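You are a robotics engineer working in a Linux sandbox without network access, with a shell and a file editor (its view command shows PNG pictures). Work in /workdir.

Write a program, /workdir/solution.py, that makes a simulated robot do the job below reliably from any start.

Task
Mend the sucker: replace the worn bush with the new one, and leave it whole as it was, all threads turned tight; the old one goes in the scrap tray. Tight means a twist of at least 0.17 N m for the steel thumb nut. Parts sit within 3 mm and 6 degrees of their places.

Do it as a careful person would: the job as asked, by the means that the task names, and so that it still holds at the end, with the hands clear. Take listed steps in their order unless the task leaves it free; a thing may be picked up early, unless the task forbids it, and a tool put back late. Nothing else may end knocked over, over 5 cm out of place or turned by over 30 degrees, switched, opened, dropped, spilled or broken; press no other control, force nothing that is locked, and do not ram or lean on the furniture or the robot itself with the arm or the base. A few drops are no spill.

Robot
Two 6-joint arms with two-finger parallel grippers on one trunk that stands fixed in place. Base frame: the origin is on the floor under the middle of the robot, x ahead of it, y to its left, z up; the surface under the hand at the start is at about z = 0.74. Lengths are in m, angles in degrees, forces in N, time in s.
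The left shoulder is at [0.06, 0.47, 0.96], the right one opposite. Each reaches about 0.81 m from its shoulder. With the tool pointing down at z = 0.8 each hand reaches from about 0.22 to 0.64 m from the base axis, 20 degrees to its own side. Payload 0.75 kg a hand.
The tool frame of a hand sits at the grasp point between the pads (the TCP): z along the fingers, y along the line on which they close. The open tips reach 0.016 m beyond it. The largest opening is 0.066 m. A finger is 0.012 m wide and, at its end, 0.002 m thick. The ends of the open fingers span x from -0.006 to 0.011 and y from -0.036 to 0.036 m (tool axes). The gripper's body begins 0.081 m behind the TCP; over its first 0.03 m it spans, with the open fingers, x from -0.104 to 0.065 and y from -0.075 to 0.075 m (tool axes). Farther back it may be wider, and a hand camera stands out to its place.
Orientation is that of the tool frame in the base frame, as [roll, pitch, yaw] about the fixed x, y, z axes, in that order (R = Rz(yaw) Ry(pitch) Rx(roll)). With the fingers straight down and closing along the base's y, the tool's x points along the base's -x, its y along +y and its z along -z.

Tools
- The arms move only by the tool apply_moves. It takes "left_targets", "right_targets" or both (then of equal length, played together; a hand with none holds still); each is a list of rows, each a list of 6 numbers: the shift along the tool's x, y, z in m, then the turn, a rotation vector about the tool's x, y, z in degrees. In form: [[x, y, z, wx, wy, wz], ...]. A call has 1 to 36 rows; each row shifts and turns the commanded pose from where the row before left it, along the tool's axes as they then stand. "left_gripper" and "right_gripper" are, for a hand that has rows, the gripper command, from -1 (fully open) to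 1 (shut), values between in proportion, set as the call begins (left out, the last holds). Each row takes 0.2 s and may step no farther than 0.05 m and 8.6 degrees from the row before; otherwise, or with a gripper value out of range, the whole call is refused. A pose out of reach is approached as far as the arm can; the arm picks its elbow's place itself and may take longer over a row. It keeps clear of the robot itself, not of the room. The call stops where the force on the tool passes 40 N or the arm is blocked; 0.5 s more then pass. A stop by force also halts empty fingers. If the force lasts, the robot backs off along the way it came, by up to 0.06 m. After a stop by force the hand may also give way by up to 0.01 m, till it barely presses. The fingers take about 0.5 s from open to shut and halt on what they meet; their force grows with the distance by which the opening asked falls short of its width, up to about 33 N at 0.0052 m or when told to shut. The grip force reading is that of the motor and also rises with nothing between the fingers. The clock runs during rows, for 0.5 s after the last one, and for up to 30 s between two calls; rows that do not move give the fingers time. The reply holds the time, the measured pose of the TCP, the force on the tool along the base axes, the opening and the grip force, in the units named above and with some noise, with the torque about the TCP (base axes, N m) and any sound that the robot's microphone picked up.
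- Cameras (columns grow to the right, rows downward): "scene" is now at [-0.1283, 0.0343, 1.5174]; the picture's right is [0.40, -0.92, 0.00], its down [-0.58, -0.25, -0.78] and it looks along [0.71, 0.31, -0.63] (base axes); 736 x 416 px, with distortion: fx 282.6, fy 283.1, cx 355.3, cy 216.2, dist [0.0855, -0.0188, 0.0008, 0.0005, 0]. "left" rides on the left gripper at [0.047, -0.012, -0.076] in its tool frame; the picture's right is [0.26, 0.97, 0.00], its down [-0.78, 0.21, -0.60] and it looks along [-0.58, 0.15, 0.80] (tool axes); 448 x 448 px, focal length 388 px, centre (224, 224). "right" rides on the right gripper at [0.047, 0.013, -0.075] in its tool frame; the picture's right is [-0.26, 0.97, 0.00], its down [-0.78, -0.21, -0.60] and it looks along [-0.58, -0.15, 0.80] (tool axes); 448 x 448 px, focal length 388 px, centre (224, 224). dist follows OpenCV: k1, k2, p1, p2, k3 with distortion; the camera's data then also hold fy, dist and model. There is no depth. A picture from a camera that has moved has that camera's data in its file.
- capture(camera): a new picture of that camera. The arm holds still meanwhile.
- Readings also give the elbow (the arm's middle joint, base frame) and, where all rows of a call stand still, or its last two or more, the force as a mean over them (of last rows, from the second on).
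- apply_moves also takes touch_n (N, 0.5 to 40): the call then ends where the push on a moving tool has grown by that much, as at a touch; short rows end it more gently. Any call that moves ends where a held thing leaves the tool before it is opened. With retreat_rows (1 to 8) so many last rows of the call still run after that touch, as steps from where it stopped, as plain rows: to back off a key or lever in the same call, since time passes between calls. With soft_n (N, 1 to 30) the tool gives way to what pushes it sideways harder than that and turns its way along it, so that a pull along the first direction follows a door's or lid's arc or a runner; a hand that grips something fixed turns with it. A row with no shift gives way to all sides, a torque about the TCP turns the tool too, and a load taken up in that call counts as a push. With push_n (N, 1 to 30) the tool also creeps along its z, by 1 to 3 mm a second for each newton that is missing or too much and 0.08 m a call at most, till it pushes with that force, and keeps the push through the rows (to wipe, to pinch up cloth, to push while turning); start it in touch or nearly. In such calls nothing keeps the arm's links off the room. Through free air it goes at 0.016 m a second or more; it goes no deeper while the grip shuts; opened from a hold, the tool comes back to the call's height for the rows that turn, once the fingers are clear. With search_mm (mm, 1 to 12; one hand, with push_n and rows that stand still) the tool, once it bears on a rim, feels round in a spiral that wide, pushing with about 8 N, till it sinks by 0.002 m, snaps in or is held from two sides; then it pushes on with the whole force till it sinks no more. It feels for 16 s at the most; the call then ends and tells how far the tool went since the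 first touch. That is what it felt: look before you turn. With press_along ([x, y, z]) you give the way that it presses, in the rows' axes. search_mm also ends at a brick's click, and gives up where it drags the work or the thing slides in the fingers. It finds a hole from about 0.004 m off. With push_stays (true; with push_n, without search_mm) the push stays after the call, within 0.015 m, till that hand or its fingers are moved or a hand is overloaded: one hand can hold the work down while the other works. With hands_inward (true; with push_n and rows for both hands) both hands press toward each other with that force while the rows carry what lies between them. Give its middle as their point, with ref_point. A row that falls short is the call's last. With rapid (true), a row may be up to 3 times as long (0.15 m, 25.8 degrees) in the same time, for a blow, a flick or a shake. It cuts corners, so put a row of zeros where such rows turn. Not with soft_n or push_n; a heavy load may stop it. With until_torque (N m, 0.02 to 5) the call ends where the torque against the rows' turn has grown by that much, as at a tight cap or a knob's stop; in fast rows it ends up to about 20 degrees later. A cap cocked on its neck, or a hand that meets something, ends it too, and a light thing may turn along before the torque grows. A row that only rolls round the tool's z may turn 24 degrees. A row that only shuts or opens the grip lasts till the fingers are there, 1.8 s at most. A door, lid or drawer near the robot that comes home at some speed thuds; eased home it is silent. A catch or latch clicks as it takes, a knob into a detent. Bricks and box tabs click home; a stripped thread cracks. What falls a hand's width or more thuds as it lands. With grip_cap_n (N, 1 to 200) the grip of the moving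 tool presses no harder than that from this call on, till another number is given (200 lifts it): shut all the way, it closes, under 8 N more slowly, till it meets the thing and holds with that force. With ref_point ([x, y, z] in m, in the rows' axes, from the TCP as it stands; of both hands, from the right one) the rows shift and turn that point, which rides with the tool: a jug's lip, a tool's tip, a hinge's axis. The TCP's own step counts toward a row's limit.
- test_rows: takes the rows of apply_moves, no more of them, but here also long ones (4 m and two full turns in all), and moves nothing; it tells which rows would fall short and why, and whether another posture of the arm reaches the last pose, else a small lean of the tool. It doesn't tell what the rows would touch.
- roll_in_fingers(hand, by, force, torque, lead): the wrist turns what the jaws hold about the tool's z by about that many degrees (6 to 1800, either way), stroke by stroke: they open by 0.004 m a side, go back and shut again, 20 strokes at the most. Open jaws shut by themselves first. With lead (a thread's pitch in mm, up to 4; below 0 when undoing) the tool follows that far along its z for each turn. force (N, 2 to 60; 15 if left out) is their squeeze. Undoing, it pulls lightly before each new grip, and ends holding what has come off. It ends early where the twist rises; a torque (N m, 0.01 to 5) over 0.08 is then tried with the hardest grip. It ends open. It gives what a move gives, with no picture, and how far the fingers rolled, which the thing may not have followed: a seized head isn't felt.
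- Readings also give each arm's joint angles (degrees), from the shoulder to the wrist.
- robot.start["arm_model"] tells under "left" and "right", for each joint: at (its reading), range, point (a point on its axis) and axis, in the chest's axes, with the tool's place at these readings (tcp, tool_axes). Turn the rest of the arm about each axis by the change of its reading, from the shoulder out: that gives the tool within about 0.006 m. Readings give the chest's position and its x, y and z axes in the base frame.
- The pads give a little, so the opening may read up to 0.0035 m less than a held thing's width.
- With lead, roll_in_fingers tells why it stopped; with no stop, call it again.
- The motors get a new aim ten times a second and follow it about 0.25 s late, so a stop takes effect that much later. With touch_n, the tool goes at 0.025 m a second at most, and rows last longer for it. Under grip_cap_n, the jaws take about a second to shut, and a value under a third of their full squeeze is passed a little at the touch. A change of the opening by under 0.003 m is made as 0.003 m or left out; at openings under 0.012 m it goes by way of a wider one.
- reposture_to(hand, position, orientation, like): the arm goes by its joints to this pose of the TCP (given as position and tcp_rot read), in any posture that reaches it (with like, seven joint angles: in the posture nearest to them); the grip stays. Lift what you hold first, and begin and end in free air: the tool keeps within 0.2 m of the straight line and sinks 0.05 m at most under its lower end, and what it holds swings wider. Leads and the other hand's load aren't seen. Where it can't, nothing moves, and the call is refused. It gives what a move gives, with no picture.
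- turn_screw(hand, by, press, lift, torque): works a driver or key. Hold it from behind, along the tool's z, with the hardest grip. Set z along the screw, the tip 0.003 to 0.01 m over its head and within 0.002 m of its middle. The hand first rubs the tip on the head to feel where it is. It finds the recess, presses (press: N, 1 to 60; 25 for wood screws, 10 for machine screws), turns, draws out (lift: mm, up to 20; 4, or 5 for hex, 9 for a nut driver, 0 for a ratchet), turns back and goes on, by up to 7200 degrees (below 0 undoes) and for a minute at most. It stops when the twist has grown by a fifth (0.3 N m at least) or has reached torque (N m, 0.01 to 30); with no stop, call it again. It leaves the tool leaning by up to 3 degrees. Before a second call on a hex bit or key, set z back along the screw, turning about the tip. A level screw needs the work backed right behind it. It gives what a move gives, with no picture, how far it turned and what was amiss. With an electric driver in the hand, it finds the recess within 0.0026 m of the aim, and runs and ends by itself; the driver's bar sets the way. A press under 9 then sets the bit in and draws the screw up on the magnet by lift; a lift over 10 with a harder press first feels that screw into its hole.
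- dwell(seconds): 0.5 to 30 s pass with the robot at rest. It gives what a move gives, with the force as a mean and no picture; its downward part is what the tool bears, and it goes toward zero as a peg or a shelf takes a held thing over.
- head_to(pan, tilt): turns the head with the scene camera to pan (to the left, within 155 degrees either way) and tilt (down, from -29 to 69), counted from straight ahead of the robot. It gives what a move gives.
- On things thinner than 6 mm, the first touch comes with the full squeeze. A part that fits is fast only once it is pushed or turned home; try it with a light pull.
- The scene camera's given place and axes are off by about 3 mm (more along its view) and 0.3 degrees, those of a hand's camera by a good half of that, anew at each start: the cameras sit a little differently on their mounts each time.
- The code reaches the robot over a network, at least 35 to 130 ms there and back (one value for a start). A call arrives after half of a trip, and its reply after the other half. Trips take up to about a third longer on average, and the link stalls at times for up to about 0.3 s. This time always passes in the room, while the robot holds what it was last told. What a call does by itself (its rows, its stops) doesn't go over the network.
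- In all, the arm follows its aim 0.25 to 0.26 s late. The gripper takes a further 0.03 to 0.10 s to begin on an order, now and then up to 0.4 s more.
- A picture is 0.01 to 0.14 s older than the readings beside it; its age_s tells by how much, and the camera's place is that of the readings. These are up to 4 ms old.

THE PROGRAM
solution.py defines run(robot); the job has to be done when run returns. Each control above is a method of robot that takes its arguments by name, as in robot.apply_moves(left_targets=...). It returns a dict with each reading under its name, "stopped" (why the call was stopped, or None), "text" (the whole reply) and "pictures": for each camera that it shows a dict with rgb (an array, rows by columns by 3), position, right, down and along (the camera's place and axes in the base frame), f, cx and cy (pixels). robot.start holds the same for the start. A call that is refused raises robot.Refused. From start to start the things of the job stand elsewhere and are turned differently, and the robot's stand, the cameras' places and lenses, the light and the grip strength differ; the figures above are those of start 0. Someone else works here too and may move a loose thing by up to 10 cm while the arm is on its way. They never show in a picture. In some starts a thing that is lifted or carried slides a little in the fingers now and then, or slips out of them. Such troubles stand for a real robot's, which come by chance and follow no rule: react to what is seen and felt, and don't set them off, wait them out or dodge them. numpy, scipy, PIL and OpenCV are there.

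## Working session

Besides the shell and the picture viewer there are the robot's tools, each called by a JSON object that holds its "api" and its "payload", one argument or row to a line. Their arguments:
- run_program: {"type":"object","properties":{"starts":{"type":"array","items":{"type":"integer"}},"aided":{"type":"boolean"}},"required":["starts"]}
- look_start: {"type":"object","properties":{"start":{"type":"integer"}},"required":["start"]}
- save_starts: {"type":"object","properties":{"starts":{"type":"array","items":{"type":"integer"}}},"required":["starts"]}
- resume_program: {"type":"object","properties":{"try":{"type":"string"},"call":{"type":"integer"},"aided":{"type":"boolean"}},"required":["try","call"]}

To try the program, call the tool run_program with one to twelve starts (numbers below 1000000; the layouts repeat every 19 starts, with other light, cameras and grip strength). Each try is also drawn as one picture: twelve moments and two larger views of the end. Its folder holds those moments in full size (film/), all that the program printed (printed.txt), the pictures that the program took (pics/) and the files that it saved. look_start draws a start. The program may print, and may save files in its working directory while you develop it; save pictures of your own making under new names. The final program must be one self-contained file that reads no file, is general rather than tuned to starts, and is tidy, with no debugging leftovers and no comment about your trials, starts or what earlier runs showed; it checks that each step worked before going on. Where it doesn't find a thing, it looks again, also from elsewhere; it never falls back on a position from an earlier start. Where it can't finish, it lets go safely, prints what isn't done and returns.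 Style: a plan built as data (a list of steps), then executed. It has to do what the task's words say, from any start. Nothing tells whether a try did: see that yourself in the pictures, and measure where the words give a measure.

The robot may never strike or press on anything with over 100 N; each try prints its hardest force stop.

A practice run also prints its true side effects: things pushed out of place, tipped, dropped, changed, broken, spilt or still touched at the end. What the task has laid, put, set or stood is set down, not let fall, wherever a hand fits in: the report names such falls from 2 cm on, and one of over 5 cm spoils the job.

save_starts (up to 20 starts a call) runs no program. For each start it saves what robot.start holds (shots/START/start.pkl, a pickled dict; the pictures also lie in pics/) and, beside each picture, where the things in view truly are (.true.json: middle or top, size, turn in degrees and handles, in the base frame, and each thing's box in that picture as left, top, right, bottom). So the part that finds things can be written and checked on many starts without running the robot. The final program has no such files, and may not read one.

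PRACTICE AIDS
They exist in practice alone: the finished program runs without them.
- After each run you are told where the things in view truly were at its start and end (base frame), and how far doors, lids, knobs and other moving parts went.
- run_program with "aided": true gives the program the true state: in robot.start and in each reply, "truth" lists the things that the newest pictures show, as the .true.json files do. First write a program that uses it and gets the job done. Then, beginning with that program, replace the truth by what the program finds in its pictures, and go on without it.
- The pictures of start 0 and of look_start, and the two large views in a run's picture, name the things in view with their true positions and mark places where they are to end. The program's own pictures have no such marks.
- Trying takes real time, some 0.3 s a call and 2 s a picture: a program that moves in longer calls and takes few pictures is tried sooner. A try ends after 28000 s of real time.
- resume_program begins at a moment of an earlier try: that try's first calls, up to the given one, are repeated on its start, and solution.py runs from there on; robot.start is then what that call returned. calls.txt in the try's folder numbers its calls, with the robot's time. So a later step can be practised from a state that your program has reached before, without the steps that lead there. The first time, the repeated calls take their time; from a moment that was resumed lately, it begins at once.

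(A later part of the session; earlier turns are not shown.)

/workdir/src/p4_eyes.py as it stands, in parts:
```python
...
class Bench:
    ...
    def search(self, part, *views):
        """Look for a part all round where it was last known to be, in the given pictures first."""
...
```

{"api": "run_program", "payload": {
  "starts": [138,200,201,202,203,204,205,206,207,208,209,210]
}}

```text
start 138: the program ran to its end; ended at 1299 s after 922 calls; force stops 0; side effects: none; picture: runs/056_start138/film.png
truly, at the start (base frame, m): new bush middle [0.608, 0.408, 0.755], turned 48.0 degrees; blue cover plate middle [0.54, 0.17, 0.804], turned -90.0 degrees; steel thumb nut middle [0.54, 0.215, 0.814], turned -90.0 degrees; steel thumb nut middle [0.54, 0.125, 0.814], turned -90.0 degrees; red sucker cup middle [0.54, 0.17, 0.847], turned -90.0 degrees; scrap tray top [0.27, -0.11, 0.744], turned -101.0 degrees; scrap tray middle [0.27, -0.11, 0.752], turned -101.0 degrees
truly, at the end (base frame, m): sucker piston middle [0.54, 0.17, 0.802], turned -87.0 degrees; new bush middle [0.541, 0.17, 0.793], turned 17.0 degrees; blue cover plate middle [0.541, 0.169, 0.804], turned -90.0 degrees; white spacer ring middle [0.54, 0.169, 0.832], turned -91.0 degrees; steel thumb nut middle [0.54, 0.215, 0.814], turned -120.0 degrees; steel thumb nut middle [0.54, 0.125, 0.814], turned -105.0 degrees; red sucker cup middle [0.54, 0.17, 0.847], turned -88.0 degrees; worn bush middle [0.27, -0.103, 0.759], turned -113.0 degrees; scrap tray top [0.27, -0.11, 0.744], turned -101.0 degrees; scrap tray middle [0.27, -0.11, 0.752], turned -101.0 degrees
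[378] take off plate: the part has left the fingers
The sucker is mended, and the worn bush is in the scrap tray.

calls 922 pictures 103 real 1225 clock 1298.5

start 200: the program ran to its end; ended at 1510 s after 1079 calls; force stops 0; side effects: none; picture: runs/056_start200/film.png
truly, at the start (base frame, m): new bush middle [0.644, 0.201, 0.755], turned 26.0 degrees; blue cover plate middle [0.54, 0.17, 0.804], turned -90.0 degrees; white spacer ring middle [0.54, 0.17, 0.832], turned -90.0 degrees; steel thumb nut middle [0.54, 0.215, 0.814], turned -90.0 degrees; steel thumb nut middle [0.54, 0.125, 0.814], turned -90.0 degrees; red sucker cup middle [0.54, 0.17, 0.847], turned -90.0 degrees; worn bush middle [0.54, 0.17, 0.793], turned -90.0 degrees; scrap tray top [0.27, -0.11, 0.744], turned -101.0 degrees; scrap tray middle [0.27, -0.11, 0.752], turned -101.0 degrees
truly, at the end (base frame, m): sucker piston middle [0.54, 0.17, 0.802], turned -87.0 degrees; new bush middle [0.54, 0.169, 0.793], turned -2.0 degrees; blue cover plate middle [0.54, 0.17, 0.804], turned -90.0 degrees; white spacer ring middle [0.54, 0.17, 0.832], turned -92.0 degrees; steel thumb nut middle [0.54, 0.215, 0.814], turned -131.0 degrees; steel thumb nut middle [0.54, 0.125, 0.814], turned -77.0 degrees; red sucker cup middle [0.54, 0.17, 0.847], turned -89.0 degrees; worn bush middle [0.268, -0.113, 0.759], turned -119.0 degrees; scrap tray top [0.27, -0.11, 0.744], turned -101.0 degrees; scrap tray middle [0.27, -0.11, 0.752], turned -101.0 degrees
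[499] put on new bush: the part has left the fingers
[564] put on plate: the part has left the fingers
The sucker is mended, and the worn bush is in the scrap tray.

calls 1079 pictures 120 real 1427 clock 1510.1

start 201: the program ran to its end; ended at 1295 s after 942 calls; force stops 0; side effects: none; picture: runs/056_start201/film.png
truly, at the start (base frame, m): sucker piston middle [0.54, 0.17, 0.802], turned -90.0 degrees; new bush middle [0.601, 0.119, 0.755], turned 163.0 degrees; blue cover plate middle [0.54, 0.17, 0.804], turned -90.0 degrees; white spacer ring middle [0.54, 0.17, 0.832], turned -90.0 degrees; steel thumb nut middle [0.54, 0.215, 0.814], turned -90.0 degrees; steel thumb nut middle [0.54, 0.125, 0.814], turned -90.0 degrees; red sucker cup middle [0.54, 0.17, 0.847], turned -90.0 degrees; worn bush middle [0.54, 0.17, 0.793], turned -90.0 degrees; scrap tray top [0.27, -0.11, 0.744], turned -101.0 degrees; scrap tray middle [0.27, -0.11, 0.752], turned -101.0 degrees
truly, at the end (base frame, m): sucker piston middle [0.54, 0.17, 0.802], turned -90.0 degrees; new bush middle [0.54, 0.171, 0.793], turned 178.0 degrees; blue cover plate middle [0.54, 0.17, 0.804], turned -89.0 degrees; white spacer ring middle [0.54, 0.17, 0.832], turned -87.0 degrees; steel thumb nut middle [0.54, 0.215, 0.814], turned -130.0 degrees; steel thumb nut middle [0.54, 0.125, 0.814], turned -109.0 degrees; red sucker cup middle [0.54, 0.17, 0.847], turned -89.0 degrees; worn bush middle [0.275, -0.107, 0.759], turned -118.0 degrees; scrap tray top [0.27, -0.11, 0.744], turned -101.0 degrees; scrap tray middle [0.27, -0.11, 0.752], turned -101.0 degrees
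The sucker is mended, and the worn bush is in the scrap tray.

calls 942 pictures 107 real 1206 clock 1294.7

start 202: the program ran to its end; ended at 2119 s after 1684 calls; force stops 1, the hardest at 40 N; side effects: none; picture: runs/056_start202/film.png
truly, at the start (base frame, m): sucker piston middle [0.54, 0.12, 0.802], turned -90.0 degrees; new bush middle [0.555, 0.252, 0.755], turned 111.0 degrees; blue cover plate middle [0.54, 0.12, 0.804], turned -90.0 degrees; white spacer ring middle [0.54, 0.12, 0.832], turned -90.0 degrees; steel thumb nut middle [0.54, 0.165, 0.814], turned -90.0 degrees; steel thumb nut middle [0.54, 0.075, 0.814], turned -90.0 degrees; red sucker cup middle [0.54, 0.12, 0.847], turned -90.0 degrees; worn bush middle [0.54, 0.12, 0.793], turned -90.0 degrees; scrap tray top [0.27, -0.16, 0.744], turned -101.0 degrees; scrap tray middle [0.27, -0.16, 0.752], turned -101.0 degrees
truly, at the end (base frame, m): sucker piston middle [0.54, 0.119, 0.803], turned -89.0 degrees; new bush middle [0.54, 0.119, 0.793], turned 112.0 degrees; blue cover plate middle [0.539, 0.12, 0.804], turned -90.0 degrees; white spacer ring middle [0.54, 0.119, 0.832], turned -88.0 degrees; steel thumb nut middle [0.54, 0.165, 0.814], turned -127.0 degrees; steel thumb nut middle [0.54, 0.075, 0.814], turned -105.0 degrees; red sucker cup middle [0.541, 0.118, 0.848], turned -90.0 degrees; worn bush middle [0.271, -0.157, 0.759], turned -109.0 degrees; scrap tray top [0.27, -0.16, 0.744], turned -101.0 degrees; scrap tray middle [0.27, -0.16, 0.752], turned -101.0 degrees
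[319] loosen second nut: the second nut does not come loose
[560] loosen second nut: the second nut does not come loose
The sucker is mended, and the worn bush is in the scrap tray.

calls 1684 pictures 126 real 2467 clock 2118.7

start 203: the program ran to its end; ended at 1323 s after 1037 calls; force stops 0; side effects: none; picture: runs/056_start203/film.png
truly, at the start (base frame, m): sucker piston middle [0.59, 0.22, 0.802], turned -90.0 degrees; new bush middle [0.492, 0.171, 0.755], turned -142.0 degrees; blue cover plate middle [0.59, 0.22, 0.804], turned -90.0 degrees; white spacer ring middle [0.59, 0.22, 0.832], turned -90.0 degrees; steel thumb nut middle [0.59, 0.265, 0.814], turned -90.0 degrees; steel thumb nut middle [0.59, 0.175, 0.814], turned -90.0 degrees; red sucker cup middle [0.59, 0.22, 0.847], turned -90.0 degrees; worn bush middle [0.59, 0.22, 0.793], turned -90.0 degrees; scrap tray top [0.32, -0.06, 0.744], turned -101.0 degrees; scrap tray middle [0.32, -0.06, 0.752], turned -101.0 degrees
truly, at the end (base frame, m): sucker piston middle [0.59, 0.22, 0.802], turned -82.0 degrees; new bush middle [0.59, 0.219, 0.793], turned -143.0 degrees; blue cover plate middle [0.59, 0.22, 0.804], turned -90.0 degrees; white spacer ring middle [0.59, 0.22, 0.832], turned -102.0 degrees; steel thumb nut middle [0.59, 0.265, 0.814], turned -134.0 degrees; steel thumb nut middle [0.59, 0.175, 0.814], turned -106.0 degrees; red sucker cup middle [0.59, 0.22, 0.847], turned -89.0 degrees; worn bush middle [0.32, -0.059, 0.759], turned -112.0 degrees; scrap tray top [0.32, -0.06, 0.744], turned -101.0 degrees; scrap tray middle [0.32, -0.06, 0.752], turned -101.0 degrees
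The sucker is mended, and the worn bush is in the scrap tray.

calls 1037 pictures 112 real 1263 clock 1322.8

start 204: the program ran to its end; ended at 1302 s after 941 calls; force stops 0; side effects: none; picture: runs/056_start204/film.png
truly, at the start (base frame, m): new bush middle [0.331, 0.201, 0.755], turned -157.0 degrees; blue cover plate middle [0.509, 0.255, 0.804], turned -45.0 degrees; steel thumb nut middle [0.477, 0.286, 0.814], turned -45.0 degrees; steel thumb nut middle [0.541, 0.223, 0.814], turned -45.0 degrees; red sucker cup middle [0.509, 0.255, 0.847], turned -45.0 degrees; scrap tray top [0.516, -0.134, 0.744], turned -56.0 degrees; scrap tray middle [0.516, -0.134, 0.752], turned -56.0 degrees; leaflet middle [0.726, 0.406, 0.873], turned -46.0 degrees
truly, at the end (base frame, m): sucker piston middle [0.51, 0.254, 0.803], turned -40.0 degrees; new bush middle [0.51, 0.254, 0.793], turned -135.0 degrees; blue cover plate middle [0.509, 0.254, 0.804], turned -46.0 degrees; white spacer ring middle [0.509, 0.254, 0.832], turned -44.0 degrees; steel thumb nut middle [0.477, 0.286, 0.814], turned -82.0 degrees; steel thumb nut middle [0.541, 0.223, 0.814], turned -88.0 degrees; red sucker cup middle [0.51, 0.254, 0.847], turned -44.0 degrees; worn bush middle [0.518, -0.135, 0.759], turned -100.0 degrees; scrap tray top [0.516, -0.134, 0.744], turned -56.0 degrees; scrap tray middle [0.516, -0.134, 0.752], turned -56.0 degrees; leaflet middle [0.726, 0.406, 0.873], turned -46.0 degrees
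The sucker is mended, and the worn bush is in the scrap tray.

calls 941 pictures 111 real 1209 clock 1301.5

start 205: the program ran to its end; ended at 1298 s after 955 calls; force stops 0; side effects: none; picture: runs/056_start205/film.png
truly, at the start (base frame, m): sucker piston middle [0.54, 0.17, 0.802], turned -90.0 degrees; new bush middle [0.605, 0.105, 0.755], turned -56.0 degrees; blue cover plate middle [0.54, 0.17, 0.804], turned -90.0 degrees; white spacer ring middle [0.54, 0.17, 0.832], turned -90.0 degrees; steel thumb nut middle [0.54, 0.215, 0.814], turned -90.0 degrees; steel thumb nut middle [0.54, 0.125, 0.814], turned -90.0 degrees; red sucker cup middle [0.54, 0.17, 0.847], turned -90.0 degrees; worn bush middle [0.54, 0.17, 0.793], turned -90.0 degrees; scrap tray top [0.27, -0.11, 0.744], turned -101.0 degrees; scrap tray middle [0.27, -0.11, 0.752], turned -101.0 degrees
truly, at the end (base frame, m): sucker piston middle [0.54, 0.17, 0.802], turned -90.0 degrees; new bush middle [0.54, 0.17, 0.793], turned -129.0 degrees; blue cover plate middle [0.54, 0.17, 0.804], turned -90.0 degrees; white spacer ring middle [0.54, 0.169, 0.832], turned -91.0 degrees; steel thumb nut middle [0.54, 0.215, 0.814], turned -128.0 degrees; steel thumb nut middle [0.54, 0.125, 0.814], turned -104.0 degrees; red sucker cup middle [0.54, 0.17, 0.847], turned -88.0 degrees; worn bush middle [0.277, -0.116, 0.759], turned -118.0 degrees; scrap tray top [0.27, -0.11, 0.744], turned -101.0 degrees; scrap tray middle [0.27, -0.11, 0.752], turned -101.0 degrees
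The sucker is mended, and the worn bush is in the scrap tray.

calls 955 pictures 109 real 1211 clock 1297.7

start 206: the program ran to its end; ended at 1633 s after 1231 calls; force stops 1, the hardest at 40 N; side effects: none; picture: runs/056_start206/film.png
truly, at the start (base frame, m): new bush middle [0.457, 0.131, 0.755], turned 26.0 degrees; blue cover plate middle [0.54, 0.12, 0.804], turned -90.0 degrees; white spacer ring middle [0.54, 0.12, 0.832], turned -90.0 degrees; steel thumb nut middle [0.54, 0.165, 0.814], turned -90.0 degrees; steel thumb nut middle [0.54, 0.075, 0.814], turned -90.0 degrees; red sucker cup middle [0.54, 0.12, 0.847], turned -90.0 degrees; worn bush middle [0.54, 0.12, 0.793], turned -90.0 degrees; scrap tray top [0.27, -0.16, 0.744], turned -101.0 degrees; scrap tray middle [0.27, -0.16, 0.752], turned -101.0 degrees
truly, at the end (base frame, m): sucker piston middle [0.54, 0.12, 0.802], turned -91.0 degrees; new bush middle [0.54, 0.12, 0.793], turned 37.0 degrees; blue cover plate middle [0.54, 0.12, 0.804], turned -90.0 degrees; white spacer ring middle [0.541, 0.12, 0.832], turned -81.0 degrees; steel thumb nut middle [0.54, 0.165, 0.814], turned -107.0 degrees; steel thumb nut middle [0.54, 0.075, 0.814], turned -107.0 degrees; red sucker cup middle [0.54, 0.12, 0.847], turned -90.0 degrees; worn bush middle [0.265, -0.154, 0.759], turned -106.0 degrees; scrap tray top [0.27, -0.16, 0.744], turned -101.0 degrees; scrap tray middle [0.27, -0.16, 0.752], turned -101.0 degrees
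The sucker is mended, and the worn bush is in the scrap tray.

calls 1231 pictures 114 real 1579 clock 1633.2

start 207: the program ran to its end; ended at 1393 s after 1046 calls; force stops 0; side effects: none; picture: runs/056_start207/film.png
truly, at the start (base frame, m): new bush middle [0.621, 0.075, 0.755], turned 72.0 degrees; blue cover plate middle [0.54, 0.17, 0.804], turned -90.0 degrees; white spacer ring middle [0.54, 0.17, 0.832], turned -90.0 degrees; steel thumb nut middle [0.54, 0.215, 0.814], turned -90.0 degrees; steel thumb nut middle [0.54, 0.125, 0.814], turned -90.0 degrees; red sucker cup middle [0.54, 0.17, 0.847], turned -90.0 degrees; worn bush middle [0.54, 0.17, 0.793], turned -90.0 degrees; scrap tray top [0.487, 0.043, 0.744], turned -56.0 degrees; scrap tray middle [0.487, 0.043, 0.752], turned -56.0 degrees
truly, at the end (base frame, m): sucker piston middle [0.54, 0.17, 0.802], turned -90.0 degrees; new bush middle [0.541, 0.169, 0.793], turned 13.0 degrees; blue cover plate middle [0.541, 0.17, 0.804], turned -90.0 degrees; white spacer ring middle [0.541, 0.169, 0.832], turned -91.0 degrees; steel thumb nut middle [0.54, 0.215, 0.814], turned -131.0 degrees; steel thumb nut middle [0.54, 0.125, 0.814], turned -101.0 degrees; red sucker cup middle [0.54, 0.17, 0.847], turned -91.0 degrees; worn bush middle [0.487, 0.048, 0.759], turned -94.0 degrees; scrap tray top [0.487, 0.043, 0.744], turned -56.0 degrees; scrap tray middle [0.487, 0.043, 0.752], turned -56.0 degrees
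The sucker is mended, and the worn bush is in the scrap tray.

calls 1046 pictures 118 real 1318 clock 1392.7

start 208: the program ran to its end; ended at 1286 s after 949 calls; force stops 1, the hardest at 40 N; side effects: none; picture: runs/056_start208/film.png
truly, at the start (base frame, m): new bush middle [0.609, 0.306, 0.755], turned 20.0 degrees; blue cover plate middle [0.54, 0.17, 0.804], turned -90.0 degrees; steel thumb nut middle [0.54, 0.215, 0.814], turned -90.0 degrees; steel thumb nut middle [0.54, 0.125, 0.814], turned -90.0 degrees; red sucker cup middle [0.54, 0.17, 0.847], turned -90.0 degrees; scrap tray top [0.27, -0.11, 0.744], turned -101.0 degrees; scrap tray middle [0.27, -0.11, 0.752], turned -101.0 degrees
truly, at the end (base frame, m): sucker piston middle [0.54, 0.17, 0.802], turned -92.0 degrees; new bush middle [0.54, 0.17, 0.793], turned -5.0 degrees; blue cover plate middle [0.54, 0.17, 0.804], turned -90.0 degrees; white spacer ring middle [0.541, 0.169, 0.832], turned -92.0 degrees; steel thumb nut middle [0.54, 0.215, 0.814], turned -130.0 degrees; steel thumb nut middle [0.54, 0.125, 0.814], turned -80.0 degrees; red sucker cup middle [0.54, 0.17, 0.847], turned -91.0 degrees; worn bush middle [0.274, -0.101, 0.759], turned -119.0 degrees; scrap tray top [0.27, -0.11, 0.744], turned -101.0 degrees; scrap tray middle [0.27, -0.11, 0.752], turned -101.0 degrees
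The sucker is mended, and the worn bush is in the scrap tray.

calls 949 pictures 109 real 1227 clock 1286.5

start 209: the program ran to its end; ended at 1288 s after 1007 calls; force stops 0; side effects: none; picture: runs/056_start209/film.png
truly, at the start (base frame, m): sucker piston middle [0.509, 0.255, 0.802], turned -45.0 degrees; new bush middle [0.333, 0.271, 0.755], turned 20.0 degrees; blue cover plate middle [0.509, 0.255, 0.804], turned -45.0 degrees; white spacer ring middle [0.509, 0.255, 0.832], turned -45.0 degrees; steel thumb nut middle [0.477, 0.286, 0.814], turned -45.0 degrees; steel thumb nut middle [0.541, 0.223, 0.814], turned -45.0 degrees; red sucker cup middle [0.509, 0.255, 0.847], turned -45.0 degrees; worn bush middle [0.509, 0.255, 0.793], turned -45.0 degrees; scrap tray top [0.516, -0.134, 0.744], turned -56.0 degrees; scrap tray middle [0.516, -0.134, 0.752], turned -56.0 degrees
truly, at the end (base frame, m): sucker piston middle [0.51, 0.254, 0.802], turned -40.0 degrees; new bush middle [0.51, 0.255, 0.793], turned 27.0 degrees; blue cover plate middle [0.51, 0.254, 0.804], turned -45.0 degrees; white spacer ring middle [0.51, 0.254, 0.832], turned -48.0 degrees; steel thumb nut middle [0.477, 0.286, 0.814], turned -80.0 degrees; steel thumb nut middle [0.541, 0.223, 0.814], turned -78.0 degrees; red sucker cup middle [0.51, 0.255, 0.847], turned -41.0 degrees; worn bush middle [0.514, -0.133, 0.759], turned -104.0 degrees; scrap tray top [0.516, -0.134, 0.744], turned -56.0 degrees; scrap tray middle [0.516, -0.134, 0.752], turned -56.0 degrees
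The sucker is mended, and the worn bush is in the scrap tray.

calls 1007 pictures 128 real 1262 clock 1288.3

start 210: the program ran to its end; ended at 1235 s after 926 calls; force stops 0; side effects: none; picture: runs/056_start210/film.png
truly, at the start (base frame, m): new bush middle [0.515, 0.053, 0.755], turned 96.0 degrees; blue cover plate middle [0.54, 0.17, 0.804], turned -90.0 degrees; steel thumb nut middle [0.54, 0.215, 0.814], turned -90.0 degrees; steel thumb nut middle [0.54, 0.125, 0.814], turned -90.0 degrees; red sucker cup middle [0.54, 0.17, 0.847], turned -90.0 degrees; worn bush middle [0.54, 0.17, 0.793], turned -90.0 degrees; scrap tray top [0.27, -0.11, 0.744], turned -101.0 degrees; scrap tray middle [0.27, -0.11, 0.752], turned -101.0 degrees
truly, at the end (base frame, m): sucker piston middle [0.541, 0.169, 0.803], turned -86.0 degrees; new bush middle [0.54, 0.169, 0.793], turned 106.0 degrees; blue cover plate middle [0.541, 0.17, 0.804], turned -90.0 degrees; white spacer ring middle [0.542, 0.169, 0.832], turned -87.0 degrees; steel thumb nut middle [0.54, 0.215, 0.814], turned -138.0 degrees; steel thumb nut middle [0.54, 0.125, 0.814], turned -108.0 degrees; red sucker cup middle [0.542, 0.169, 0.848], turned -89.0 degrees; worn bush middle [0.277, -0.112, 0.759], turned -119.0 degrees; scrap tray top [0.27, -0.11, 0.744], turned -101.0 degrees; scrap tray middle [0.27, -0.11, 0.752], turned -101.0 degrees
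The sucker is mended, and the worn bush is in the scrap tray.

calls 926 pictures 100 real 1143 clock 1234.9
```

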